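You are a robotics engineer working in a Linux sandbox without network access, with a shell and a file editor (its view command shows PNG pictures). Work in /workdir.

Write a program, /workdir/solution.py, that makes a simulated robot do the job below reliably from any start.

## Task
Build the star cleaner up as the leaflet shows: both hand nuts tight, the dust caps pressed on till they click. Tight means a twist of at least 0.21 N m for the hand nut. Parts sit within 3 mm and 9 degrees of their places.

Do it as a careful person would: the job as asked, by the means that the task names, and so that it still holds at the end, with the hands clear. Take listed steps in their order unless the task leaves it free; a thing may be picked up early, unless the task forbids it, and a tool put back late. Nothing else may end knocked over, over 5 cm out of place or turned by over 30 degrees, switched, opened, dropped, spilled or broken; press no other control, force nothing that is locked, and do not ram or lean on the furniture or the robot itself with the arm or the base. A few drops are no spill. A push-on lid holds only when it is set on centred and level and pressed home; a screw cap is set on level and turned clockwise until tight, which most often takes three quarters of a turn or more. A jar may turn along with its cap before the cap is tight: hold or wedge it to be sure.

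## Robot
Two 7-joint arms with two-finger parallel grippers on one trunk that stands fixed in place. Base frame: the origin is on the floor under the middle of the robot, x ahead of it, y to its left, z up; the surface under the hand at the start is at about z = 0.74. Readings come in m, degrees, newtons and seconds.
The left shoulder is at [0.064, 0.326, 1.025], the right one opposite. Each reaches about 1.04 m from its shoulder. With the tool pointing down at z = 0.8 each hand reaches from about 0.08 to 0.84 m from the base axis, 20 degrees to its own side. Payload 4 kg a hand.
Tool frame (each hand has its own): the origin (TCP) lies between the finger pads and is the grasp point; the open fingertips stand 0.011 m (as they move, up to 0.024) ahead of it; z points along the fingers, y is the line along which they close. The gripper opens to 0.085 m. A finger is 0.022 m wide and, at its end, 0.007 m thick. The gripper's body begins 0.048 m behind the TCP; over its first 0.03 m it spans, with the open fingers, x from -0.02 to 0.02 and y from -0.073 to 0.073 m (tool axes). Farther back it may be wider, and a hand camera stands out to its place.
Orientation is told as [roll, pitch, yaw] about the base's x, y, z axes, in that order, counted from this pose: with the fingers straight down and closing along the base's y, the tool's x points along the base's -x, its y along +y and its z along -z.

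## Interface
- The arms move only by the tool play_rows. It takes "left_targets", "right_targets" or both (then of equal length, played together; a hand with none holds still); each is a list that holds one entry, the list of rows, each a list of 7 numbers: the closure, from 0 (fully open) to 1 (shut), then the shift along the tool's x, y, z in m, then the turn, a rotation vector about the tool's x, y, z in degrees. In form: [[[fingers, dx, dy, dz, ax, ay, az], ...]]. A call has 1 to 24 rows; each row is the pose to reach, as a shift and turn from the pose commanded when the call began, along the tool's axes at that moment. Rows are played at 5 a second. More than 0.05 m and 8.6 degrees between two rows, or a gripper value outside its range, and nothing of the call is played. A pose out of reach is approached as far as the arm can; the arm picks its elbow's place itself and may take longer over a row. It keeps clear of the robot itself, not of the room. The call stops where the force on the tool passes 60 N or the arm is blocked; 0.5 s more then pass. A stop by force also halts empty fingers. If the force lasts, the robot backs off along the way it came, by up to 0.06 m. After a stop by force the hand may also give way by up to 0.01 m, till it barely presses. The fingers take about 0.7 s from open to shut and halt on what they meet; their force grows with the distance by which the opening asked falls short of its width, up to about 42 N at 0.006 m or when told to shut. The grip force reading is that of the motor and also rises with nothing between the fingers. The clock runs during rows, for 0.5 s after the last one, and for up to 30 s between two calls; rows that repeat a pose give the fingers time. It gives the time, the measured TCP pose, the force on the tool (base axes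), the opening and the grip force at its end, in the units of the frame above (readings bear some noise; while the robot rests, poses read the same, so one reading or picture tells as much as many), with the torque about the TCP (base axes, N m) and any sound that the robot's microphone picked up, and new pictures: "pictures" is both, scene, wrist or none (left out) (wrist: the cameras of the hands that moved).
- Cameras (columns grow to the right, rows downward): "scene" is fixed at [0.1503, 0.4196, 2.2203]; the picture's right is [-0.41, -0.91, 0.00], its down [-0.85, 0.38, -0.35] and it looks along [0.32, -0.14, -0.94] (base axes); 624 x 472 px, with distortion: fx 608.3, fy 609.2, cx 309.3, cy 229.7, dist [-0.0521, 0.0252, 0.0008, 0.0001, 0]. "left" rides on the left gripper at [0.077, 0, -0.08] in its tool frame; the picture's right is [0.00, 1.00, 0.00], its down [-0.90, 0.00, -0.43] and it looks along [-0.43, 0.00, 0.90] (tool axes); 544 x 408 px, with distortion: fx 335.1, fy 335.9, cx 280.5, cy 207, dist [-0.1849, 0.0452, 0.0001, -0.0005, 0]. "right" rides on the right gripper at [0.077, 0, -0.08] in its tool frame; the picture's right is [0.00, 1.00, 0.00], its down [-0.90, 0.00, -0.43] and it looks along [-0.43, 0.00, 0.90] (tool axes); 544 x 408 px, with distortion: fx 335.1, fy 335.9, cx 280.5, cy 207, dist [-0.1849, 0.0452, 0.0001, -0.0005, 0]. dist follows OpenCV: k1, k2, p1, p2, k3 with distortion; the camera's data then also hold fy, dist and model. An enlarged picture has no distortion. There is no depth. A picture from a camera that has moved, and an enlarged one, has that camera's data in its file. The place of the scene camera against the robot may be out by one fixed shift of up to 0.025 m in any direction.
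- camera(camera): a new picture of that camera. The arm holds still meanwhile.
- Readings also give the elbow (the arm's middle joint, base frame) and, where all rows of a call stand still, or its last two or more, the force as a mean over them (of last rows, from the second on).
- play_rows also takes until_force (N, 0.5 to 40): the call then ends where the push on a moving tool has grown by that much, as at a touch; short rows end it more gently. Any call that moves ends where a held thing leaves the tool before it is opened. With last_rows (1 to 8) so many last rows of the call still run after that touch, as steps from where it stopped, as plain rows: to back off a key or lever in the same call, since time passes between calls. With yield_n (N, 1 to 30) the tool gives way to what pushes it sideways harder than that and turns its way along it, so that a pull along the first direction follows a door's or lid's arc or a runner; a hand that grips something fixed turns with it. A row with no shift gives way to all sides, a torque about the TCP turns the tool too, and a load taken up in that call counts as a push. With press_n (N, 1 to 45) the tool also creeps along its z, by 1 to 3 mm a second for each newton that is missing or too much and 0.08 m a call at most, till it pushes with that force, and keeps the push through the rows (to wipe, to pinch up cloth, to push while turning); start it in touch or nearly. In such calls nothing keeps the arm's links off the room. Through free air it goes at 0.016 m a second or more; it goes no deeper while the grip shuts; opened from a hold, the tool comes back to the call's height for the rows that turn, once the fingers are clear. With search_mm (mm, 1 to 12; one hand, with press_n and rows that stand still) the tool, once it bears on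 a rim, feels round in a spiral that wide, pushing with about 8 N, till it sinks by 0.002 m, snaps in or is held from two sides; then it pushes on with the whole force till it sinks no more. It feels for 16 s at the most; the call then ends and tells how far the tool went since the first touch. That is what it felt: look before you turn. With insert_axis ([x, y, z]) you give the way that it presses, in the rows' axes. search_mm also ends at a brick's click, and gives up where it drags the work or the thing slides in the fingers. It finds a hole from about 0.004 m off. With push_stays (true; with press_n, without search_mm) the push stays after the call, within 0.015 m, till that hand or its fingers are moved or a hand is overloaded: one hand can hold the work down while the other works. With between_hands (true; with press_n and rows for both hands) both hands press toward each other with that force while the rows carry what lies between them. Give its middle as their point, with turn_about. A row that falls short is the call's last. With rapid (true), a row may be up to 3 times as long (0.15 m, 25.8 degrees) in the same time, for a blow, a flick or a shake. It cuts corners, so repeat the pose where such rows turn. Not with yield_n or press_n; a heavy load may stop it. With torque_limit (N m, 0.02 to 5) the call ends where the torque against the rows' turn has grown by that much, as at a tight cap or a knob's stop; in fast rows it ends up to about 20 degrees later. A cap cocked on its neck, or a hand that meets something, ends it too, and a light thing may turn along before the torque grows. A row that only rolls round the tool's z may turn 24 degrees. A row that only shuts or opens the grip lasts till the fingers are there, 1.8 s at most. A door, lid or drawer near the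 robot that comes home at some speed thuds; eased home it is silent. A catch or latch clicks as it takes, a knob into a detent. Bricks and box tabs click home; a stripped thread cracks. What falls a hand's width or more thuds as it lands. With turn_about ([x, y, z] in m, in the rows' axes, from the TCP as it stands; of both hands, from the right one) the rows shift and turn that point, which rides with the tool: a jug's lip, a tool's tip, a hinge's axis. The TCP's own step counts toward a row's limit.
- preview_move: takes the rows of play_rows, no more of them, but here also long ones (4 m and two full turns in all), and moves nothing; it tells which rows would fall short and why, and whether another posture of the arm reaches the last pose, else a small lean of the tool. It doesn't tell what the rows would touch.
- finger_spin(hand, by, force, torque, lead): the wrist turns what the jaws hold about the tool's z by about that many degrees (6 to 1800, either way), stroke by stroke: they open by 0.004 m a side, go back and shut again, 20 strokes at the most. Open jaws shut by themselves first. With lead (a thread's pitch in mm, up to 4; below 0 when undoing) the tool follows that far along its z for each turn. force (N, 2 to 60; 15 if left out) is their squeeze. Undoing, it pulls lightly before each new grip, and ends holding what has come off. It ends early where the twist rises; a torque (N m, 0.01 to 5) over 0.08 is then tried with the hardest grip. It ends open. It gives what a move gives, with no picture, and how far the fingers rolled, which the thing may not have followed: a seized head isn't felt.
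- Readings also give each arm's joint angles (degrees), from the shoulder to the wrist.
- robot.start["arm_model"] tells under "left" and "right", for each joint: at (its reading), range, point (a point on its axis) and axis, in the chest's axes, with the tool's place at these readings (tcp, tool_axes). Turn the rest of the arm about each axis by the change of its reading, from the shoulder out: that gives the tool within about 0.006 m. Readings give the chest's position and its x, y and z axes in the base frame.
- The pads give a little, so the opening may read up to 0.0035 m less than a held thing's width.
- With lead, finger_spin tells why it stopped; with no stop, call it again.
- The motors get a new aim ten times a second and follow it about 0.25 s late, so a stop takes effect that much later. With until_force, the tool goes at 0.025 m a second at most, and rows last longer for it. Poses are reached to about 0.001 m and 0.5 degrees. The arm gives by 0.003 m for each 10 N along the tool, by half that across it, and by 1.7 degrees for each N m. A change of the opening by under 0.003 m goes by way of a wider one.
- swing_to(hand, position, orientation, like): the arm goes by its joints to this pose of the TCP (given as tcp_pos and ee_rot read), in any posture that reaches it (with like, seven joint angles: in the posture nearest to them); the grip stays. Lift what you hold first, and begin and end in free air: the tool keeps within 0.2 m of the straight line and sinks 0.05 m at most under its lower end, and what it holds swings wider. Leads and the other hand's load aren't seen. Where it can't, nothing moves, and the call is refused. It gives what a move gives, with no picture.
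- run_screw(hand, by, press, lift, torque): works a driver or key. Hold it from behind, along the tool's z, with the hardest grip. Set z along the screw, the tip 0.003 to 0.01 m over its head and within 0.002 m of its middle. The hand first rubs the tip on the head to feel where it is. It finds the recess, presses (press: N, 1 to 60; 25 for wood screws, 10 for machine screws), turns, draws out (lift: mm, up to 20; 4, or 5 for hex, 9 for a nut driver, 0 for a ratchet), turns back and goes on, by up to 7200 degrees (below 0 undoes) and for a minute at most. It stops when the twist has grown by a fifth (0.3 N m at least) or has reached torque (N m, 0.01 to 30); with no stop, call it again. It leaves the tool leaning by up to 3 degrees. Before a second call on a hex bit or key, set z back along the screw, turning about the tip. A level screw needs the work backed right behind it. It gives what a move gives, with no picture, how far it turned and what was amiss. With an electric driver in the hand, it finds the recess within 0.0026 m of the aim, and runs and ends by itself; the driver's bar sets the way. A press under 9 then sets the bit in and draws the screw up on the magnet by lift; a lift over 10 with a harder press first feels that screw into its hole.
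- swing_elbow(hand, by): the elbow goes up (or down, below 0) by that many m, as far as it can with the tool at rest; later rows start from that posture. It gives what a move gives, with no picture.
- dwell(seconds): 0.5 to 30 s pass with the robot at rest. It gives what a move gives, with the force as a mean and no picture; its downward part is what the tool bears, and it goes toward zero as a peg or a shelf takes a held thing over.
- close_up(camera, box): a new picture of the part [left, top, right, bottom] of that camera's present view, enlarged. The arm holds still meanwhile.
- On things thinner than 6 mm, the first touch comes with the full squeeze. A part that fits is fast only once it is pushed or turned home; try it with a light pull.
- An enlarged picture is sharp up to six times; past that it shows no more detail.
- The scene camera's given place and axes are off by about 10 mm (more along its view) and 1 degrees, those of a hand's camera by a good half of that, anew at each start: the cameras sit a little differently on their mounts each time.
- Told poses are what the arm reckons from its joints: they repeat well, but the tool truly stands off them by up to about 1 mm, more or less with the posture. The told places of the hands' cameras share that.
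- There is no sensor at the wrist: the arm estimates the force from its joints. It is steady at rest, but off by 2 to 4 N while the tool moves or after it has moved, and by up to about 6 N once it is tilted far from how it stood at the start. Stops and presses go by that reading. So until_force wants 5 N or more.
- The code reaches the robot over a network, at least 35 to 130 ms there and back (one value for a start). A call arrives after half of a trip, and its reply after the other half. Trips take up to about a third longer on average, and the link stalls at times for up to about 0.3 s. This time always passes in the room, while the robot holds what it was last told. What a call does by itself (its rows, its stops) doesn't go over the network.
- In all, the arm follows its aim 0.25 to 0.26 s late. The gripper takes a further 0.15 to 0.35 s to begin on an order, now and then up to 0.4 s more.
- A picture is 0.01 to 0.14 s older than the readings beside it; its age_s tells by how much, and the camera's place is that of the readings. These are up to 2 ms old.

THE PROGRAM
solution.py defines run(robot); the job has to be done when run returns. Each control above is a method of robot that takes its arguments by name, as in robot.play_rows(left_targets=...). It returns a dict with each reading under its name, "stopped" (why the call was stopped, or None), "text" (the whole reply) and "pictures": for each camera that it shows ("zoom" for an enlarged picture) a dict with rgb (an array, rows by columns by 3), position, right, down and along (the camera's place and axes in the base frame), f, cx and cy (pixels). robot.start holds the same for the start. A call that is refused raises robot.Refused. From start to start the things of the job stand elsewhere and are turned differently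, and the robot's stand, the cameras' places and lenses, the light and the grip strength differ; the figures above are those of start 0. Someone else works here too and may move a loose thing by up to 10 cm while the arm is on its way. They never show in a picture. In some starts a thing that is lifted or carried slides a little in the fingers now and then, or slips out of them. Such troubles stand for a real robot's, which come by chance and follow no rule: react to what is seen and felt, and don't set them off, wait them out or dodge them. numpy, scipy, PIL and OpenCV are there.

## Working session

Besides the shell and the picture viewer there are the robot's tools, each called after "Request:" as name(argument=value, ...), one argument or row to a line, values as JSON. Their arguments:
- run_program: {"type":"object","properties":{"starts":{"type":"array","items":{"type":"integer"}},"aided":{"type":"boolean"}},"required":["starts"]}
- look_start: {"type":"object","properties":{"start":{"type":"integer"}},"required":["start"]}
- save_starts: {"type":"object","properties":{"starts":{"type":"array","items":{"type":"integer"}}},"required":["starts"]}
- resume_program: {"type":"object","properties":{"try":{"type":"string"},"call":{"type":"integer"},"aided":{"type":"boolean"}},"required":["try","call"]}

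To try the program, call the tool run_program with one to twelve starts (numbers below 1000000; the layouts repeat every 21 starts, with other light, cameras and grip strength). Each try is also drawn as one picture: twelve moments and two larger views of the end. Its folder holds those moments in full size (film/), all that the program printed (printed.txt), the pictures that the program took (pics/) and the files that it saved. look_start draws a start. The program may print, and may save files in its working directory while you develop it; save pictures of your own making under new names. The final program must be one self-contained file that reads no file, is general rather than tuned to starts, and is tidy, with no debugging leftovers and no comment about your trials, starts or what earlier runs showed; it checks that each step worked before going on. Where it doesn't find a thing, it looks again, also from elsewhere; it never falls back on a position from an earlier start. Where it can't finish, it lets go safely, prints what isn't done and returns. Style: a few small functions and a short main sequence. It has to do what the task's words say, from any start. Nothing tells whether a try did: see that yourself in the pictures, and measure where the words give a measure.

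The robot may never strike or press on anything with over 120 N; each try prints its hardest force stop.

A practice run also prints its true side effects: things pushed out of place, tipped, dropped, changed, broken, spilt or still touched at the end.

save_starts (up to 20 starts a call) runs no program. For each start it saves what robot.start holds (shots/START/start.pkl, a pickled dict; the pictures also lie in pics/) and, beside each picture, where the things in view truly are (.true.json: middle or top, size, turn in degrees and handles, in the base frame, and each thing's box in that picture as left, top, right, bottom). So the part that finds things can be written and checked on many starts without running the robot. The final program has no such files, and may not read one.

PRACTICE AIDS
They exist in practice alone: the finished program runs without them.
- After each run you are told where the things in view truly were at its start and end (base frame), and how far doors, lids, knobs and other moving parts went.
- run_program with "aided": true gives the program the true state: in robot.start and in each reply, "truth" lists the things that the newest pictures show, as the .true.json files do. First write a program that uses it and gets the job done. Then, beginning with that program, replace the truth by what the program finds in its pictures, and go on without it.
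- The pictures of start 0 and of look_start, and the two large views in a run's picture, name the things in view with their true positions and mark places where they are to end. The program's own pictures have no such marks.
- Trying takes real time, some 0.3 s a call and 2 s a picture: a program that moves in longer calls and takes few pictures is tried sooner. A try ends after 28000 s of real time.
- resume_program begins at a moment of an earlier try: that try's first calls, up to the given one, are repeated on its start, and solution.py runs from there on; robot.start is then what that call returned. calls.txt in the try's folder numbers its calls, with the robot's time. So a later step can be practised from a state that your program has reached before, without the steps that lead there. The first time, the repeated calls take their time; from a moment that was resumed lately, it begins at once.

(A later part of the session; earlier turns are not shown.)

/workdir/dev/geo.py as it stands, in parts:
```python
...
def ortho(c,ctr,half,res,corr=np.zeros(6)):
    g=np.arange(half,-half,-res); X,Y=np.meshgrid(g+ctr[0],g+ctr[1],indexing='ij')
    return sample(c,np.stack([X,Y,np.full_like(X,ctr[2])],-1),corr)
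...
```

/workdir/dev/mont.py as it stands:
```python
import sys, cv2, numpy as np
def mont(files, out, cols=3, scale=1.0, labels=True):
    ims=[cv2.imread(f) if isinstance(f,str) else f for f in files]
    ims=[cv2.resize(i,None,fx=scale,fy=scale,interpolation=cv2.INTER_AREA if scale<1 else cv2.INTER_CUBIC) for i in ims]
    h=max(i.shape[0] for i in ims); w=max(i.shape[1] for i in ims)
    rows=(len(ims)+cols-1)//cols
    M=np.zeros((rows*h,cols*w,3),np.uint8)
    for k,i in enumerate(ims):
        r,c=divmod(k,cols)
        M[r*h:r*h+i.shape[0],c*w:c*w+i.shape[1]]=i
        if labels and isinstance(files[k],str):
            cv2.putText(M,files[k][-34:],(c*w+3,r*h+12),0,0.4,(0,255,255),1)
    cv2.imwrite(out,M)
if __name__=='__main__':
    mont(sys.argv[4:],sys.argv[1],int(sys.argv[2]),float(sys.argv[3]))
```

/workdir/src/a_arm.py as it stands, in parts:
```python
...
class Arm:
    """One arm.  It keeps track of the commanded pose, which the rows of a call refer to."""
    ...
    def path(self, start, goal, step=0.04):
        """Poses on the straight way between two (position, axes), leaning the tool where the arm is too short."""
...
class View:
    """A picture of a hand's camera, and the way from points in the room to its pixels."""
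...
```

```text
truly, at the end (base frame, m): orange star wheel middle [0.511, 0.49, 0.747], turned 89.0 degrees; spacer ring middle [0.505, 0.252, 0.747], turned -102.0 degrees; blue star wheel middle [0.41, 0.048, 0.747], turned -158.0 degrees; spacer ring middle [0.438, 0.377, 0.747], turned 51.0 degrees; orange star wheel middle [0.68, 0.462, 0.747], turned -73.0 degrees; spacer ring middle [0.597, -0.066, 0.747], turned -121.0 degrees; blue star wheel middle [0.544, 0.138, 0.747], turned -74.0 degrees; spacer ring middle [0.564, 0.251, 0.747], turned -22.0 degrees; orange star wheel middle [0.58, 0.699, 0.747], turned 55.0 degrees; spacer ring middle [0.765, 0.309, 0.747], turned 142.0 degrees; blue star wheel middle [0.637, -0.187, 0.747], turned -21.0 degrees; spacer ring middle [0.544, 0.405, 0.747], turned -60.0 degrees; bridge bar middle [0.788, 0.627, 0.746], turned -3.0 degrees; hand nut middle [0.687, 0.008, 0.749], turned -124.0 degrees; dust cap middle [0.761, -0.116, 0.749], turned -50.0 degrees; hand nut middle [0.76, 0.147, 0.749], turned -171.0 degrees
[-4.4, -0.4, 8.9, 100.7, 0.2, 79.8, 0.0]
[-3.3, -0.6, 10.1, 100.9, -0.1, 79.5, 0.3]
left 0.45 0.2 True [0.4159, 0.2114, 1.0454] [0.1, 24.9, 161.6] [10.2, -6.3, -6.9, 118.0, -2.0, 43.3, 2.5] 17.6
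right 0.45 -0.2 True [0.4152, -0.2115, 1.0444] [0.2, 24.8, -161.7] [11.3, -6.3, -6.3, 118.2, -1.0, 43.3, 1.1] 21.8
[(np.int64(5460), np.float64(0.2860000000000009)), (np.int64(0), 0)]
left 0.38 0.166 True [0.3482, 0.1826, 1.0449] [0.3, 25.0, 153.1] [13.6, -14.1, -9.4, 123.8, -5.8, 45.3, 7.0] 26.3
left 0.38 0.406 True [0.3454, 0.397, 1.0447] [0.0, 25.1, -166.5] [-6.4, -19.2, 4.5, 127.2, 3.4, 46.9, -4.2] 28.4
left 0.38 0.646 True [0.3545, 0.6216, 1.0449] [0.0, 24.9, -135.5] [-19.0, -1.8, 25.5, 114.0, 1.0, 42.6, -0.4] 30.6
left 0.7 0.646 True [0.6688, 0.629, 1.0448] [0.1, 25.1, -153.6] [-18.0, 34.3, 16.0, 65.2, -12.3, 56.7, 7.5] 33.2
left 0.7 0.406 True [0.6633, 0.4016, 1.0464] [-0.1, 25.3, -173.5] [-0.4, 24.1, 10.0, 81.4, -6.4, 49.7, 5.2] 35.4
left 0.7 0.166 True [0.6649, 0.1746, 1.044] [-0.1, 25.1, 165.6] [17.4, 26.6, 4.9, 77.6, -3.1, 50.9, 2.3] 37.8
cal True [-0.4, 25.5, -14.5, 93.1, 6.7, 62.3, 84.1]
cal True [2.2, 35.4, -11.1, 102.4, 9.0, 43.1, 82.0]
cal True [18.3, 29.9, 12.5, 100.0, -8.0, 50.9, 7.6]
cal True [33.1, 38.0, 35.3, 103.8, -28.8, 47.6, -63.5]
cal True [37.2, 27.8, 40.8, 94.6, -19.7, 65.0, -71.1]
pin -0.1 True [6.1, 47.2, 0.3, 52.2, -0.3, 80.6, 84.1]
pin -0.033 True [-0.3, 46.4, -0.1, 53.8, -0.1, 79.8, 90.1]
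pin 0.033 True [-6.5, 47.0, -0.4, 52.5, 0.2, 80.4, 96.1]
pin 0.1 True [-12.7, 49.0, -0.7, 48.6, 0.4, 82.4, 102.1]
right 0.38 -0.074 True [0.3521, -0.0965, 1.0452] [0.0, 24.9, -141.4] [20.0, -6.5, -16.1, 118.0, -4.0, 43.4, 4.6] 71.6
right 0.7 -0.074 True [0.6669, -0.0878, 1.0435] [0.0, 24.5, -158.0] [17.7, 31.3, -6.9, 69.8, 4.9, 54.6, -2.9] 74.2
cal True [31.5, 44.0, 12.4, 58.9, -8.9, 77.9, -84.5]
cal True [31.6, 50.6, 11.5, 69.1, -10.2, 61.3, -83.1]
cal True [21.6, 47.6, -9.8, 65.5, 8.1, 67.4, -5.2]
cal True [12.2, 54.1, -29.7, 68.3, 26.5, 64.1, 73.0]
cal True [12.6, 47.6, -31.8, 57.8, 23.0, 80.1, 76.8]
95.7

start 6: the program ran to its end; ended at 86 s after 62 calls; force stops 0; side effects: none; picture: runs/014_start6/film.png
truly, at the start (base frame, m): orange star wheel middle [0.506, 0.109, 0.747], turned -165.0 degrees; spacer ring middle [0.557, -0.262, 0.747], turned 119.0 degrees; blue star wheel middle [0.541, -0.08, 0.747], turned 141.0 degrees; spacer ring middle [0.622, 0.175, 0.747], turned -20.0 degrees; orange star wheel middle [0.641, 0.062, 0.747], turned 107.0 degrees; spacer ring middle [0.527, -0.183, 0.747], turned 62.0 degrees; blue star wheel middle [0.648, -0.334, 0.747], turned 170.0 degrees; spacer ring middle [0.785, -0.262, 0.747], turned 151.0 degrees; orange star wheel middle [0.58, 0.275, 0.747], turned -31.0 degrees; spacer ring middle [0.774, -0.105, 0.747], turned -130.0 degrees; blue star wheel middle [0.328, -0.31, 0.747], turned 69.0 degrees; spacer ring middle [0.399, 0.029, 0.747], turned -30.0 degrees; bridge bar middle [0.762, 0.137, 0.746], turned 77.0 degrees; hand nut middle [0.629, -0.484, 0.749], turned -8.0 degrees; dust cap middle [0.66, -0.539, 0.749], turned -168.0 degrees; hand nut middle [0.742,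 -0.395, 0.749], turned 140.0 degrees
truly, at the end (base frame, m): orange star wheel middle [0.506, 0.109, 0.747], turned -165.0 degrees; spacer ring middle [0.557, -0.262, 0.747], turned 119.0 degrees; blue star wheel middle [0.541, -0.08, 0.747], turned 141.0 degrees; spacer ring middle [0.622, 0.175, 0.747], turned -20.0 degrees; orange star wheel middle [0.641, 0.062, 0.747], turned 107.0 degrees; spacer ring middle [0.527, -0.183, 0.747], turned 62.0 degrees; blue star wheel middle [0.648, -0.334, 0.747], turned 170.0 degrees; spacer ring middle [0.785, -0.262, 0.747], turned 151.0 degrees; orange star wheel middle [0.58, 0.275, 0.747], turned -31.0 degrees; spacer ring middle [0.774, -0.105, 0.747], turned -130.0 degrees; blue star wheel middle [0.328, -0.31, 0.747], turned 69.0 degrees; spacer ring middle [0.399, 0.029, 0.747], turned -30.0 degrees; bridge bar middle [0.762, 0.137, 0.746], turned 77.0 degrees; hand nut middle [0.629, -0.484, 0.749], turned -8.0 degrees; dust cap middle [0.66, -0.539, 0.749], turned -168.0 degrees; hand nut middle [0.742, -0.395, 0.749], turned 140.0 degrees
[-13.2, -0.3, 0.0, 100.5, 0.2, 79.6, 0.0]
[-24.2, 0.3, -10.9, 100.0, 0.1, 79.9, 0.2]
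left 0.45 0.2 True [0.4155, 0.2113, 1.0457] [0.1, 25.0, 161.6] [1.5, -6.4, -14.6, 118.0, -3.8, 43.2, 4.2] 17.6
right 0.45 -0.2 True [0.4161, -0.2113, 1.0457] [0.0, 25.4, -161.5] [-9.2, -6.7, -23.8, 118.0, -6.2, 43.0, 7.0] 21.7
[(np.int64(627), np.float64(-0.005999999999999339)), (np.int64(3507), np.float64(-0.14999999999999947))]
left 0.38 0.21 True [0.3462, 0.2223, 1.0454] [0.1, 24.9, 159.3] [2.9, -17.1, -11.7, 125.4, -8.2, 46.7, 10.2] 25.7
left 0.7 0.21 True [0.6651, 0.2162, 1.0447] [0.0, 25.1, 169.4] [4.7, 25.8, -9.1, 79.1, 6.0, 50.4, -4.3] 28.2
cal True [13.9, 31.1, -42.6, 92.3, 22.7, 65.5, 69.6]
cal True [18.4, 40.6, -35.9, 101.5, 30.9, 48.1, 62.5]
cal True [31.8, 31.0, -14.1, 99.2, 9.1, 50.9, -8.0]
cal True [48.5, 34.9, 10.6, 102.7, -9.1, 43.3, -81.4]
cal True [49.9, 24.7, 12.6, 93.7, -6.1, 62.3, -84.0]
right 0.38 -0.51 True [0.3495, -0.4922, 1.0443] [-0.1, 25.3, 150.8] [-32.3, -13.0, -1.8, 123.6, -1.5, 44.1, 2.1] 48.8
right 0.38 -0.27 True [0.3446, -0.2756, 1.0449] [0.1, 24.9, -169.5] [-11.7, -20.0, -14.1, 126.8, -10.8, 48.3, 13.3] 50.8
right 0.38 -0.03 True [0.3538, -0.0549, 1.0452] [0.1, 25.1, -136.7] [-0.5, -2.2, -41.2, 114.0, -3.4, 42.6, 4.2] 52.8
right 0.7 -0.03 True [0.6678, -0.0465, 1.045] [0.1, 25.0, -155.1] [10.6, 36.0, -28.1, 65.5, 21.9, 57.7, -13.4] 55.4
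right 0.7 -0.27 True [0.6639, -0.2731, 1.045] [0.0, 25.1, -174.6] [-10.7, 26.4, -25.1, 80.5, 16.4, 50.8, -11.8] 57.4
right 0.7 -0.51 True [0.6657, -0.5006, 1.0446] [-0.2, 25.0, 164.2] [-26.4, 28.5, -17.2, 75.8, 11.6, 52.0, -7.9] 59.5
cal True [13.0, 29.3, -6.6, 85.9, 3.4, 64.8, -92.6]
cal True [12.9, 38.6, -6.6, 95.0, 5.4, 46.6, -94.2]
cal True [-1.7, 38.1, -31.2, 91.0, 22.7, 57.4, -19.1]
cal True [-12.0, 50.0, -51.2, 93.7, 44.4, 58.7, 53.7]
cal True [-14.7, 41.5, -58.2, 84.5, 36.0, 74.0, 60.4]
pin -0.1 True [-17.4, 54.6, -50.1, 52.2, 38.8, 86.8, 70.1]
pin -0.033 True [-10.3, 54.6, -48.8, 50.9, 38.0, 87.2, 64.7]
pin 0.033 True [-3.2, 56.4, -49.1, 47.1, 39.1, 88.9, 59.7]
pin 0.1 True [5.3, 58.6, -47.3, 40.1, 38.8, 91.4, 56.5]
85.9

start 7: the program ran to its end; ended at 96 s after 64 calls; force stops 0; side effects: none; picture: runs/014_start7/film.png
truly, at the start (base frame, m): orange star wheel middle [0.517, 0.132, 0.747], turned -102.0 degrees; spacer ring middle [0.427, 0.034, 0.747], turned 131.0 degrees; blue star wheel middle [0.355, -0.269, 0.747], turned 147.0 degrees; spacer ring middle [0.513, -0.101, 0.747], turned -40.0 degrees; orange star wheel middle [0.662, 0.116, 0.747], turned -20.0 degrees; spacer ring middle [0.511, -0.042, 0.747], turned 43.0 degrees; blue star wheel middle [0.611, -0.295, 0.747], turned 44.0 degrees; spacer ring middle [0.584, -0.117, 0.747], turned -54.0 degrees; orange star wheel middle [0.532, 0.339, 0.747], turned 88.0 degrees; spacer ring middle [0.428, -0.025, 0.747], turned -176.0 degrees; blue star wheel middle [0.524, -0.489, 0.747], turned -10.0 degrees; spacer ring middle [0.771, -0.02, 0.747], turned -34.0 degrees; bridge bar middle [0.722, 0.305, 0.746], turned 111.0 degrees; hand nut middle [0.719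, -0.548, 0.749], turned -163.0 degrees; dust cap middle [0.78, -0.162, 0.749], turned -42.0 degrees; hand nut middle [0.747, -0.312, 0.749], turned 2.0 degrees
truly, at the end (base frame, m): orange star wheel middle [0.517, 0.132, 0.747], turned -102.0 degrees; spacer ring middle [0.427, 0.034, 0.747], turned 131.0 degrees; blue star wheel middle [0.355, -0.269, 0.747], turned 147.0 degrees; spacer ring middle [0.513, -0.101, 0.747], turned -40.0 degrees; orange star wheel middle [0.662, 0.116, 0.747], turned -20.0 degrees; spacer ring middle [0.511, -0.042, 0.747], turned 43.0 degrees; blue star wheel middle [0.611, -0.295, 0.747], turned 44.0 degrees; spacer ring middle [0.584, -0.117, 0.747], turned -54.0 degrees; orange star wheel middle [0.532, 0.339, 0.747], turned 88.0 degrees; spacer ring middle [0.428, -0.025, 0.747], turned -176.0 degrees; blue star wheel middle [0.524, -0.489, 0.747], turned -10.0 degrees; spacer ring middle [0.771, -0.02, 0.747], turned -34.0 degrees; bridge bar middle [0.722, 0.305, 0.746], turned 111.0 degrees; hand nut middle [0.719, -0.548, 0.749], turned -163.0 degrees; dust cap middle [0.78, -0.162, 0.749], turned -42.0 degrees; hand nut middle [0.747, -0.312, 0.749], turned 2.0 degrees
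[-10.6, -0.2, 2.4, 100.4, 0.3, 79.9, 0.1]
[-28.8, 0.3, -15.2, 100.0, -0.2, 79.8, 0.4]
left 0.45 0.2 True [0.4158, 0.2112, 1.0462] [0.1, 25.3, 161.7] [4.0, -6.5, -12.4, 118.2, -3.3, 42.9, 3.7] 17.6
right 0.45 -0.2 True [0.4148, -0.2113, 1.0444] [0.3, 24.8, -161.3] [-13.4, -6.6, -28.0, 117.7, -6.2, 43.5, 7.1] 21.8
[(np.int64(918), np.float64(0.020000000000000684)), (np.int64(2559), np.float64(-0.10599999999999943))]
left 0.38 0.014 True [0.3553, 0.039, 1.0459] [0.2, 24.9, 135.6] [17.0, -0.2, -26.9, 112.4, -0.7, 43.0, 1.0] 26.8
left 0.38 0.254 True [0.3446, 0.2628, 1.0445] [0.2, 25.2, 167.0] [3.7, -19.1, -5.7, 127.1, -4.9, 46.9, 6.1] 28.9
left 0.7 0.254 True [0.6651, 0.2579, 1.0448] [0.1, 24.7, 173.1] [4.3, 24.9, -3.6, 80.1, 2.0, 50.4, -1.2] 31.4
left 0.7 0.014 True [0.6677, 0.03, 1.0445] [-0.1, 24.9, 153.6] [21.8, 34.6, -8.4, 64.3, 6.4, 56.5, -3.6] 33.7
cal True [17.1, 31.1, -34.0, 88.9, 18.7, 65.7, 73.6]
cal True [20.3, 40.5, -29.1, 98.0, 25.3, 48.1, 67.9]
cal True [33.9, 32.2, -7.1, 95.6, 4.6, 52.2, -3.8]
cal True [49.4, 37.0, 16.5, 99.3, -14.0, 45.7, -77.1]
cal True [51.3, 27.2, 19.1, 90.3, -9.7, 64.0, -80.8]
pin 0.1 True [20.1, 57.5, -10.8, 31.8, 9.3, 91.3, 64.0]
right 0.38 -0.466 True [0.347, -0.4524, 1.0452] [0.1, 25.1, 156.9] [-34.0, -16.0, -7.6, 125.1, -4.6, 45.8, 5.6] 60.4
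right 0.38 -0.226 True [0.3453, -0.2364, 1.0443] [0.1, 24.8, -161.8] [-13.6, -18.9, -20.6, 125.7, -14.7, 48.4, 18.3] 62.5
right 0.7 -0.226 True [0.6654, -0.2314, 1.0446] [0.2, 24.9, -170.6] [-4.8, 27.0, -22.4, 79.0, 15.2, 51.4, -10.8] 65.0
right 0.7 -0.466 True [0.6646, -0.4597, 1.0453] [0.1, 25.0, 168.2] [-22.8, 27.0, -16.9, 78.1, 11.3, 51.2, -7.7] 67.2
cal True [22.5, 31.7, -7.0, 81.6, 4.1, 66.9, -93.4]
cal True [23.4, 40.4, -5.4, 90.8, 4.8, 49.0, -93.9]
cal True [7.6, 40.2, -32.0, 87.4, 23.5, 58.9, -19.0]
cal True [-1.7, 51.7, -51.1, 89.8, 44.3, 60.5, 55.3]
cal True [-3.4, 43.4, -57.3, 80.7, 36.7, 75.7, 61.2]
pin -0.1 True [-12.6, 54.3, -47.8, 51.5, 36.8, 86.5, 67.4]
pin -0.033 True [-5.3, 54.6, -46.4, 49.6, 36.4, 86.8, 62.0]
pin 0.033 True [2.4, 57.1, -46.5, 43.5, 37.7, 89.6, 57.4]
pin 0.1 True [11.4, 60.6, -44.5, 33.5, 37.7, 93.7, 55.9]
95.5

start 8: the program ran to its end; ended at 91 s after 63 calls; force stops 0; side effects: none; picture: runs/014_start8/film.png
truly, at the start (base frame, m): orange star wheel middle [0.491, 0.17, 0.747], turned -78.0 degrees; spacer ring middle [0.387, -0.182, 0.747], turned -145.0 degrees; blue star wheel middle [0.502, -0.392, 0.747], turned 150.0 degrees; spacer ring middle [0.381, -0.097, 0.747], turned 20.0 degrees; orange star wheel middle [0.638, 0.282, 0.747], turned -152.0 degrees; spacer ring middle [0.512, -0.089, 0.747], turned 172.0 degrees; blue star wheel middle [0.675, -0.261, 0.747], turned -59.0 degrees; spacer ring middle [0.579, -0.201, 0.747], turned -67.0 degrees; orange star wheel middle [0.516, 0.332, 0.747], turned 85.0 degrees; spacer ring middle [0.454, -0.045, 0.747], turned -133.0 degrees; blue star wheel middle [0.645, -0.41, 0.747], turned 83.0 degrees; spacer ring middle [0.585, 0.106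, 0.747], turned -27.0 degrees; bridge bar middle [0.767, 0.298, 0.746], turned -89.0 degrees; hand nut middle [0.56, 0.005, 0.749], turned -80.0 degrees; dust cap middle [0.774, -0.243, 0.749], turned -90.0 degrees; hand nut middle [0.913, -0.315, 0.749], turned -85.0 degrees
truly, at the end (base frame, m): orange star wheel middle [0.491, 0.17, 0.747], turned -78.0 degrees; spacer ring middle [0.387, -0.182, 0.747], turned -145.0 degrees; blue star wheel middle [0.502, -0.392, 0.747], turned 150.0 degrees; spacer ring middle [0.381, -0.097, 0.747], turned 20.0 degrees; orange star wheel middle [0.638, 0.282, 0.747], turned -152.0 degrees; spacer ring middle [0.512, -0.089, 0.747], turned 172.0 degrees; blue star wheel middle [0.675, -0.261, 0.747], turned -59.0 degrees; spacer ring middle [0.579, -0.201, 0.747], turned -67.0 degrees; orange star wheel middle [0.516, 0.332, 0.747], turned 85.0 degrees; spacer ring middle [0.454, -0.045, 0.747], turned -133.0 degrees; blue star wheel middle [0.645, -0.41, 0.747], turned 83.0 degrees; spacer ring middle [0.585, 0.106, 0.747], turned -27.0 degrees; bridge bar middle [0.767, 0.298, 0.746], turned -89.0 degrees; hand nut middle [0.56, 0.005, 0.749], turned -80.0 degrees; dust cap middle [0.774, -0.243, 0.749], turned -90.0 degrees; hand nut middle [0.913, -0.315, 0.749], turned -85.0 degrees
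[-21.4, 0.1, -8.1, 100.3, 0.0, 79.7, 0.3]
[-22.9, 0.2, -9.4, 100.1, -0.1, 79.8, 0.5]
left 0.45 0.2 True [0.416, 0.2112, 1.0462] [0.0, 24.9, 161.5] [-6.4, -6.4, -21.6, 117.5, -5.2, 43.6, 6.0] 17.9
right 0.45 -0.2 True [0.4159, -0.2114, 1.0448] [0.4, 25.1, -161.5] [-7.8, -6.5, -23.2, 117.9, -4.8, 43.1, 5.4] 21.9
[(np.int64(1416), np.float64(0.04800000000000071)), (np.int64(1692), np.float64(-0.0819999999999994))]
left 0.38 0.038 True [0.3529, 0.0628, 1.0451] [0.1, 24.8, 137.5] [6.5, -3.0, -33.2, 114.7, -4.1, 43.0, 4.9] 26.5
left 0.38 0.278 True [0.3444, 0.2837, 1.045] [0.0, 25.3, 170.8] [-9.1, -20.3, -11.1, 127.3, -9.3, 47.7, 11.7] 28.5
left 0.7 0.278 True [0.6643, 0.2811, 1.044] [0.2, 25.0, 175.4] [-4.1, 25.0, -13.1, 81.0, 8.0, 49.8, -5.7] 30.9
left 0.7 0.038 True [0.6675, 0.0526, 1.045] [-0.3, 24.8, 155.6] [15.0, 34.2, -18.2, 66.4, 14.3, 56.4, -9.0] 32.9
cal True [5.2, 45.1, -38.1, 65.6, 26.5, 77.5, 73.0]
cal True [5.7, 52.2, -34.4, 75.4, 30.4, 61.6, 69.2]
cal True [16.2, 44.2, -12.9, 72.9, 9.9, 63.7, -6.9]
cal True [27.8, 47.0, 9.1, 76.4, -8.0, 57.2, -84.1]
cal True [28.2, 39.7, 10.3, 66.9, -7.0, 73.8, -85.1]
pin 0.1 True [15.6, 56.3, -19.8, 35.7, 16.6, 89.7, 62.8]
right 0.38 -0.442 True [0.3463, -0.4302, 1.0453] [0.1, 24.7, 160.7] [-26.8, -17.1, -4.8, 125.7, -3.3, 46.7, 4.3] 59.3
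right 0.38 -0.202 True [0.3464, -0.2149, 1.0447] [0.0, 25.2, -158.3] [-5.5, -17.5, -18.5, 125.3, -12.3, 46.8, 14.8] 61.3
right 0.7 -0.202 True [0.6653, -0.209, 1.0446] [0.1, 24.8, -168.5] [0.6, 27.0, -17.0, 78.1, 11.4, 51.5, -7.9] 63.9
right 0.7 -0.442 True [0.6643, -0.4358, 1.045] [-0.4, 25.2, 170.0] [-17.7, 25.7, -11.7, 79.5, 7.0, 50.1, -4.9] 65.9
cal True [13.4, 14.3, -13.4, 109.8, 4.2, 56.6, -94.5]
cal True [16.4, 26.7, -10.2, 120.3, 8.2, 33.5, -98.1]
cal True [-5.5, 25.6, -39.8, 116.1, 22.9, 45.8, -23.4]
cal True [-14.7, 40.4, -57.2, 118.9, 47.7, 47.5, 42.8]
cal True [-25.7, 30.6, -72.1, 108.9, 32.4, 64.7, 55.5]
pin -0.1 True [-11.4, 56.0, -53.4, 50.8, 41.7, 88.5, 62.6]
pin -0.033 True [-3.6, 57.1, -51.8, 46.9, 41.2, 89.6, 58.7]
pin 0.033 True [4.9, 59.2, -49.8, 40.1, 41.0, 92.0, 55.7]
91.4

start 9: the program ran to its end; ended at 96 s after 65 calls; force stops 0; side effects: none; picture: runs/014_start9/film.png
truly, at the start (base frame, m): orange star wheel middle [0.532, 0.169, 0.747], turned -90.0 degrees; spacer ring middle [0.772, 0.003, 0.747], turned 143.0 degrees; blue star wheel middle [0.554, -0.186, 0.747], turned -23.0 degrees; spacer ring middle [0.557, 0.019, 0.747], turned -140.0 degrees; orange star wheel middle [0.709, 0.123, 0.747], turned -33.0 degrees; spacer ring middle [0.559, -0.098, 0.747], turned 180.0 degrees; blue star wheel middle [0.714, -0.267, 0.747], turned 90.0 degrees; spacer ring middle [0.342, 0.119, 0.747], turned -45.0 degrees; orange star wheel middle [0.465, 0.288, 0.747], turned -110.0 degrees; spacer ring middle [0.429, -0.097, 0.747], turned -49.0 degrees; blue star wheel middle [0.503, -0.507, 0.747], turned -1.0 degrees; spacer ring middle [0.49, -0.034, 0.747], turned -82.0 degrees; bridge bar middle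 [0.9, 0.286, 0.746], turned -104.0 degrees; hand nut middle [0.69, -0.377, 0.749], turned 34.0 degrees; dust cap middle [0.751, -0.124, 0.749], turned 28.0 degrees; hand nut middle [0.627, -0.458, 0.749], turned 174.0 degrees
truly, at the end (base frame, m): orange star wheel middle [0.532, 0.169, 0.747], turned -90.0 degrees; spacer ring middle [0.772, 0.003, 0.747], turned 143.0 degrees; blue star wheel middle [0.554, -0.186, 0.747], turned -23.0 degrees; spacer ring middle [0.557, 0.019, 0.747], turned -140.0 degrees; orange star wheel middle [0.709, 0.123, 0.747], turned -33.0 degrees; spacer ring middle [0.559, -0.098, 0.747], turned 180.0 degrees; blue star wheel middle [0.714, -0.267, 0.747], turned 90.0 degrees; spacer ring middle [0.342, 0.119, 0.747], turned -45.0 degrees; orange star wheel middle [0.465, 0.288, 0.747], turned -110.0 degrees; spacer ring middle [0.429, -0.097, 0.747], turned -49.0 degrees; blue star wheel middle [0.503, -0.507, 0.747], turned -1.0 degrees; spacer ring middle [0.49, -0.034, 0.747], turned -82.0 degrees; bridge bar middle [0.9, 0.286, 0.746], turned -104.0 degrees; hand nut middle [0.69, -0.377, 0.749], turned 34.0 degrees; dust cap middle [0.751, -0.124, 0.749], turned 28.0 degrees; hand nut middle [0.627, -0.458, 0.749], turned 174.0 degrees
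[-11.1, -0.2, 2.3, 100.5, 0.0, 79.8, 0.5]
[-28.6, 0.3, -15.0, 99.9, -0.2, 80.0, 0.5]
left 0.45 0.2 True [0.4166, 0.2115, 1.0455] [-0.1, 25.1, 161.8] [3.7, -6.2, -12.9, 117.9, -2.7, 43.1, 2.8] 17.5
right 0.45 -0.2 True [0.4158, -0.2122, 1.0436] [0.5, 24.7, -161.5] [-13.4, -6.3, -28.1, 117.6, -5.6, 43.4, 6.3] 21.6
[(np.int64(1540), np.float64(0.0060000000000006715)), (np.int64(2857), np.float64(-0.10399999999999943))]
left 0.38 0.016 True [0.3544, 0.0407, 1.0449] [-0.2, 25.0, 135.6] [16.8, -0.5, -27.1, 112.8, -0.3, 42.6, 0.5] 26.6
left 0.38 0.256 True [0.3452, 0.2642, 1.045] [0.3, 25.0, 167.0] [3.6, -19.0, -5.4, 126.9, -5.0, 47.2, 6.5] 28.7
left 0.7 0.256 True [0.665, 0.2609, 1.0443] [0.0, 24.9, 173.3] [3.9, 24.7, -3.7, 80.5, 2.2, 49.9, -1.2] 31.2
left 0.7 0.016 True [0.6677, 0.0314, 1.0447] [-0.2, 24.8, 154.0] [21.9, 34.7, -8.4, 64.1, 6.7, 56.9, -4.2] 33.3
cal True [13.1, 14.9, -28.9, 110.7, 8.7, 56.4, 80.7]
cal True [19.5, 27.9, -23.1, 121.1, 19.2, 34.3, 70.6]
cal True [34.8, 19.5, -2.0, 118.0, 0.7, 42.5, -0.3]
cal True [51.6, 26.3, 20.1, 121.9, -15.6, 34.4, -73.7]
cal True [56.8, 12.8, 24.6, 112.2, -6.5, 56.2, -82.3]
pin 0.1 True [21.8, 56.9, -3.6, 32.5, 3.2, 90.6, 66.2]
right 0.38 -0.464 True [0.3473, -0.4506, 1.0451] [-0.1, 25.2, 157.0] [-33.7, -16.2, -7.3, 125.3, -4.9, 45.7, 5.9] 61.2
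right 0.38 -0.224 True [0.346, -0.2347, 1.0448] [0.2, 24.9, -161.4] [-13.7, -18.9, -20.9, 125.6, -14.9, 48.3, 18.5] 63.3
right 0.7 -0.224 True [0.6649, -0.2297, 1.0438] [0.0, 24.7, -170.5] [-4.9, 27.2, -22.7, 78.8, 15.0, 51.6, -10.6] 65.8
right 0.7 -0.464 True [0.6644, -0.4571, 1.0454] [0.0, 25.2, 168.3] [-22.8, 26.8, -17.2, 78.4, 11.2, 50.9, -7.7] 68.0
cal True [22.8, 23.6, -12.9, 96.0, 5.9, 61.2, -95.5]
cal True [25.1, 34.0, -10.1, 105.4, 8.4, 41.7, -97.7]
cal True [6.7, 34.0, -37.8, 101.6, 25.2, 53.1, -22.8]
cal True [-2.4, 47.3, -56.0, 104.6, 47.8, 55.4, 47.6]
cal True [-7.5, 38.4, -65.9, 95.3, 36.9, 70.9, 56.0]
pin -0.1 True [-13.8, 55.1, -52.3, 52.2, 40.6, 87.3, 65.0]
pin -0.033 True [-6.1, 55.8, -50.7, 49.3, 40.0, 88.1, 60.2]
pin 0.033 True [1.8, 58.3, -50.8, 43.2, 41.4, 90.7, 56.2]
pin 0.1 True [11.2, 61.6, -48.5, 32.8, 41.4, 94.8, 54.7]
96.1

start 10: the program ran to its end; ended at 97 s after 65 calls; force stops 0; side effects: none; picture: runs/014_start10/film.png
truly, at the start (base frame, m): orange star wheel middle [0.451, 0.007, 0.747], turned 177.0 degrees; spacer ring middle [0.567, 0.055, 0.747], turned -16.0 degrees; blue star wheel middle [0.547, -0.33, 0.747], turned -97.0 degrees; spacer ring middle [0.422, -0.173, 0.747], turned -139.0 degrees; orange star wheel middle [0.575, 0.142, 0.747], turned 2.0 degrees; spacer ring middle [0.536, -0.015, 0.747], turned 65.0 degrees; blue star wheel middle [0.549, -0.196, 0.747], turned -177.0 degrees; spacer ring middle [0.544, -0.426, 0.747], turned -173.0 degrees; orange star wheel middle [0.677, 0.26, 0.747], turned 75.0 degrees; spacer ring middle [0.572, -0.07, 0.747], turned 163.0 degrees; blue star wheel middle [0.625, -0.526, 0.747], turned -50.0 degrees; spacer ring middle [0.459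, -0.305, 0.747], turned 98.0 degrees; bridge bar middle [0.812, 0.338, 0.746], turned 72.0 degrees; hand nut middle [0.83, -0.281, 0.749], turned -24.0 degrees; dust cap middle [0.669, -0.245, 0.749], turned -131.0 degrees; hand nut middle [0.708, -0.347, 0.749], turned 138.0 degrees
truly, at the end (base frame, m): orange star wheel middle [0.451, 0.007, 0.747], turned 177.0 degrees; spacer ring middle [0.567, 0.055, 0.747], turned -16.0 degrees; blue star wheel middle [0.547, -0.33, 0.747], turned -97.0 degrees; spacer ring middle [0.422, -0.173, 0.747], turned -139.0 degrees; orange star wheel middle [0.575, 0.142, 0.747], turned 2.0 degrees; spacer ring middle [0.536, -0.015, 0.747], turned 65.0 degrees; blue star wheel middle [0.549, -0.196, 0.747], turned -177.0 degrees; spacer ring middle [0.544, -0.426, 0.747], turned -173.0 degrees; orange star wheel middle [0.677, 0.26, 0.747], turned 75.0 degrees; spacer ring middle [0.572, -0.07, 0.747], turned 163.0 degrees; blue star wheel middle [0.625, -0.526, 0.747], turned -50.0 degrees; spacer ring middle [0.459, -0.305, 0.747], turned 98.0 degrees; bridge bar middle [0.812, 0.338, 0.746], turned 72.0 degrees; hand nut middle [0.83, -0.281, 0.749], turned -24.0 degrees; dust cap middle [0.669, -0.245, 0.749], turned -131.0 degrees; hand nut middle [0.708, -0.347, 0.749], turned 138.0 degrees
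[-9.3, -0.1, 4.0, 100.4, 0.1, 80.0, 0.3]
[-27.1, 0.2, -14.0, 100.0, 0.3, 79.9, 0.2]
left 0.45 0.2 True [0.4162, 0.2113, 1.0454] [0.1, 25.2, 161.6] [5.5, -6.4, -11.0, 118.2, -3.0, 42.9, 3.4] 18.1
right 0.45 -0.2 True [0.4175, -0.2119, 1.0462] [-0.2, 25.3, -162.0] [-12.3, -6.6, -26.4, 117.7, -6.7, 43.1, 7.3] 22.4
[(np.int64(911), np.float64(0.010000000000000675)), (np.int64(3163), np.float64(-0.10799999999999943))]
left 0.38 0.012 True [0.3558, 0.0372, 1.045] [-0.2, 25.2, 135.2] [18.4, -0.1, -26.0, 112.6, 0.0, 42.3, 0.3] 27.6
left 0.38 0.252 True [0.3444, 0.2611, 1.0448] [0.0, 25.1, 166.6] [4.9, -19.1, -5.4, 127.0, -4.2, 47.0, 5.2] 29.7
left 0.7 0.252 True [0.6649, 0.2563, 1.044] [0.0, 24.7, 173.1] [5.1, 24.9, -2.7, 80.2, 1.6, 50.3, -1.1] 32.3
left 0.7 0.012 True [0.6676, 0.0285, 1.0457] [-0.1, 25.0, 153.6] [22.4, 34.6, -7.5, 64.1, 5.9, 56.6, -3.5] 34.6
cal True [15.3, 43.6, -27.8, 64.4, 19.4, 76.2, 77.4]
cal True [15.5, 50.6, -25.4, 74.1, 22.6, 60.1, 74.3]
cal True [26.2, 44.5, -4.0, 71.1, 3.0, 64.5, -1.8]
cal True [37.7, 48.3, 18.0, 75.2, -15.8, 59.1, -78.7]
cal True [37.8, 41.1, 19.5, 65.5, -13.3, 75.5, -80.9]
pin 0.1 True [20.2, 57.3, -10.7, 32.4, 9.0, 90.5, 63.9]
right 0.38 -0.468 True [0.347, -0.4535, 1.0445] [-0.1, 25.0, 156.3] [-33.2, -15.8, -6.8, 125.1, -4.2, 45.7, 4.9] 62.2
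right 0.38 -0.228 True [0.3459, -0.2385, 1.045] [-0.2, 25.2, -162.6] [-11.2, -19.0, -18.4, 126.0, -14.0, 47.8, 17.1] 64.4
right 0.7 -0.228 True [0.6654, -0.2342, 1.0447] [-0.1, 25.0, -170.9] [-5.0, 26.9, -22.0, 79.3, 14.4, 51.0, -10.1] 67.1
right 0.7 -0.468 True [0.6639, -0.4612, 1.0447] [-0.1, 24.9, 167.9] [-21.4, 26.7, -14.4, 78.2, 9.3, 51.2, -6.4] 69.2
cal True [13.2, 18.4, -12.9, 104.0, 4.6, 58.2, -94.4]
cal True [16.1, 30.1, -9.8, 113.4, 7.8, 37.2, -97.2]
cal True [-3.7, 29.3, -38.0, 109.6, 23.7, 49.1, -23.5]
cal True [-13.6, 43.4, -56.3, 112.6, 47.4, 50.7, 45.0]
cal True [-21.5, 33.8, -68.3, 102.9, 34.1, 67.1, 55.8]
pin -0.1 True [-13.9, 55.5, -52.7, 51.6, 41.1, 87.9, 65.2]
pin -0.033 True [-6.4, 56.2, -51.1, 48.8, 40.5, 88.7, 60.5]
pin 0.033 True [1.3, 58.5, -51.7, 43.2, 42.2, 91.3, 56.2]
pin 0.1 True [10.6, 61.5, -49.4, 33.6, 42.2, 94.9, 54.4]
97.3
```

```bash
cd /workdir; cat > dev/off.py <<'EOF'
"""offline helpers: load the program's parts and recorded views"""
import glob, pickle, sys, json, re, numpy as np, cv2, types
sys.path.insert(0,'/workdir/dev')
from mont import mont
np.set_printoptions(precision=4,suppress=True,linewidth=170)
S=types.ModuleType('S'); sys.modules['S']=S
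exec(compile(''.join(open(f).read() for f in sorted(glob.glob('/workdir/src/*.py'))),'solution','exec'),S.__dict__)
class FakeRobot:
    def __init__(s): s.start=pickle.load(open('/workdir/shots/1/start.pkl','rb'))
def load(run):
    d=glob.glob(f'/workdir/runs/{run}')[0]; r=FakeRobot()
    arms={n:S.Arm(r,n,s) for n,s in (('left',1),('right',-1))}; V=[]
    for f in sorted(glob.glob(d+'/view*.pkl')):
        p=pickle.load(open(f,'rb')); a=arms[p['arm']]
        v=S.View(a,p['picture']); v.tool=p['tool']; v.width=p['width']; v.rec=p; V.append(v)
    return arms,V
def bgr(v): return np.ascontiguousarray(v.picture['rgb'][...,::-1])
def truth(s):
    T={}
    for c in ('scene','left','right'):
        for t in json.load(open(f'/workdir/shots/{s}/pics/000_{c}.true.json'))['things']: T[(t['name'],tuple(t['centre']))]=t
    return list(T.values())
EOF
ls runs/014_start4 | head -12; python3 - <<'EOF'
import sys; sys.path.insert(0,'dev')
from off import *
arms,V=load('014_start6')
mont([bgr(v) for v in V],'dev/m1.png',5,0.68)
EOF
```

```text
calls.txt
film
film.png
pics
printed.txt
solution.py
view000.pkl
view001.pkl
view002.pkl
view003.pkl
view004.pkl
view005.pkl
```

View /workdir/dev/m1.png

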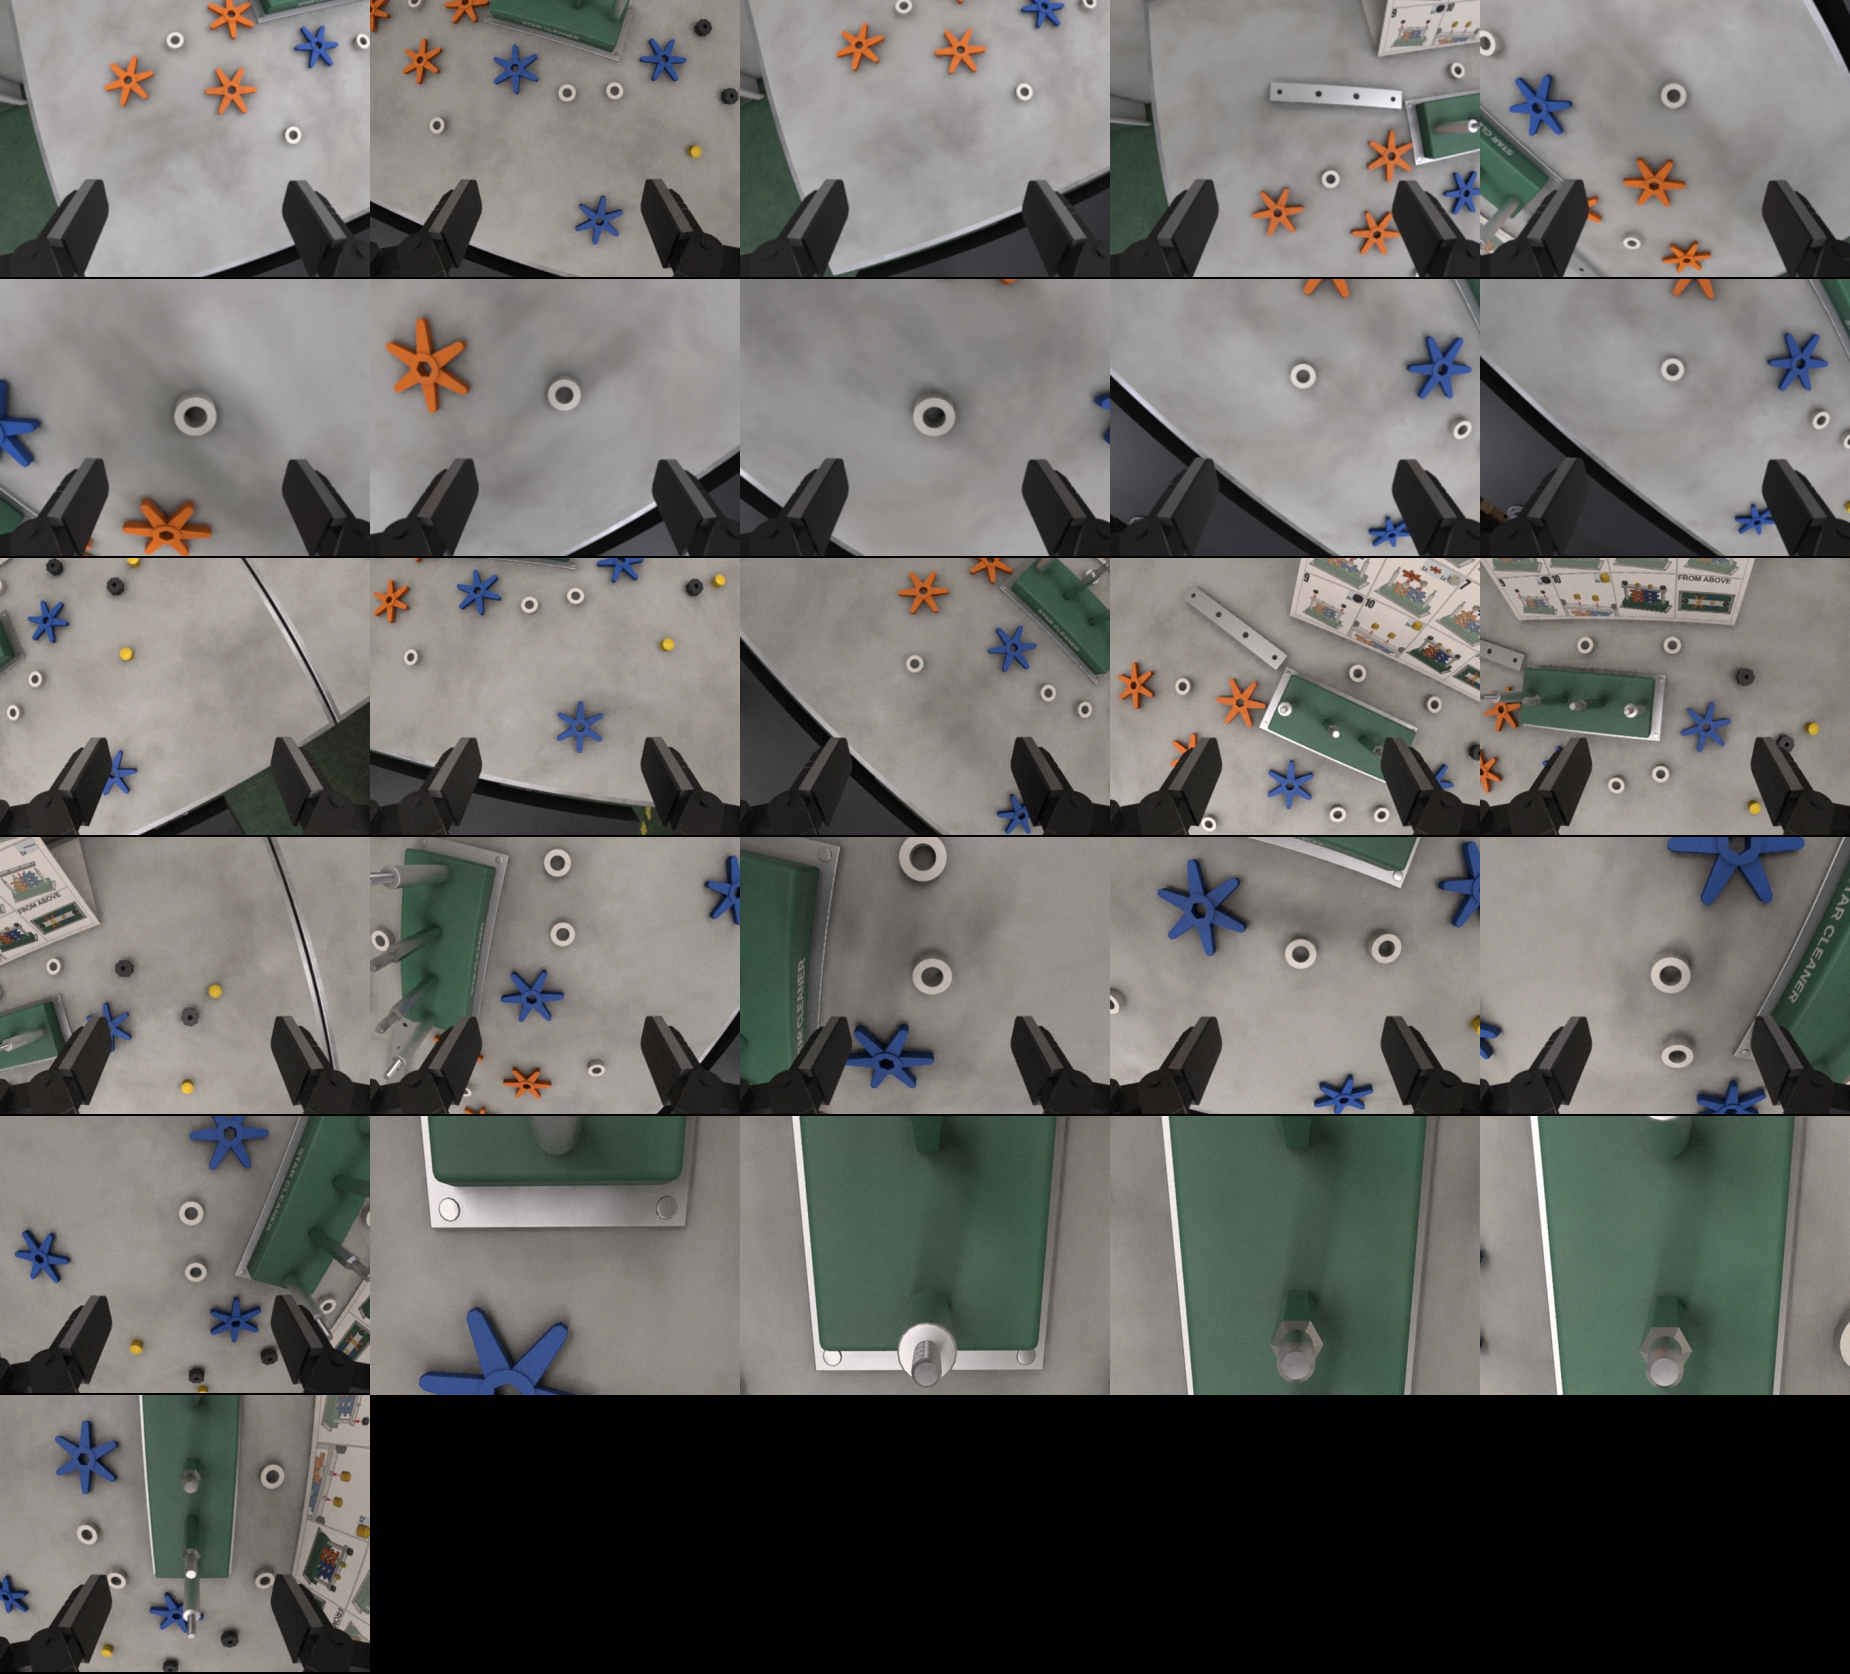

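```bash
cd /workdir; cat > dev/t2.py <<'EOF'
import sys; sys.path.insert(0,'dev')
from geo import *
from mont import mont
corr=np.load('dev/corr004.npy')
S5=pickle.load(open('runs/005_start0/shots.pkl','rb')); S7=pickle.load(open('runs/007_start0/shots.pkl','rb'))
def o(c,ctr,half,corr):
    res=half/400; im=np.clip(ortho(c,ctr,half,res,corr)*1.6,0,255).astype('u1')[...,::-1].copy()
    for k in range(-50,51,5):
        p=int(400+k*1e-3/res)
        cv2.line(im,(p,0),(p,800),(0,255,255) if k==0 else (120,120,120),1); cv2.line(im,(0,p),(800,p),(0,255,255) if k==0 else (120,120,120),1)
    return im
c=S5[1]; print(c['tcp'],c['rot'])
n=[s for s in S7 if s['cam']=='right'][1]
mont([o(c,[*c['tcp'][:2],0.752],0.05,corr),o(n,[0.593,-0.216,0.759],0.03,np.zeros(6))],'dev/m1.png',2,1)
EOF
python3 dev/t2.py
```

```text
[0.4648, 0.0729, 0.7628] [0.0, 0.2, 98.9]
```

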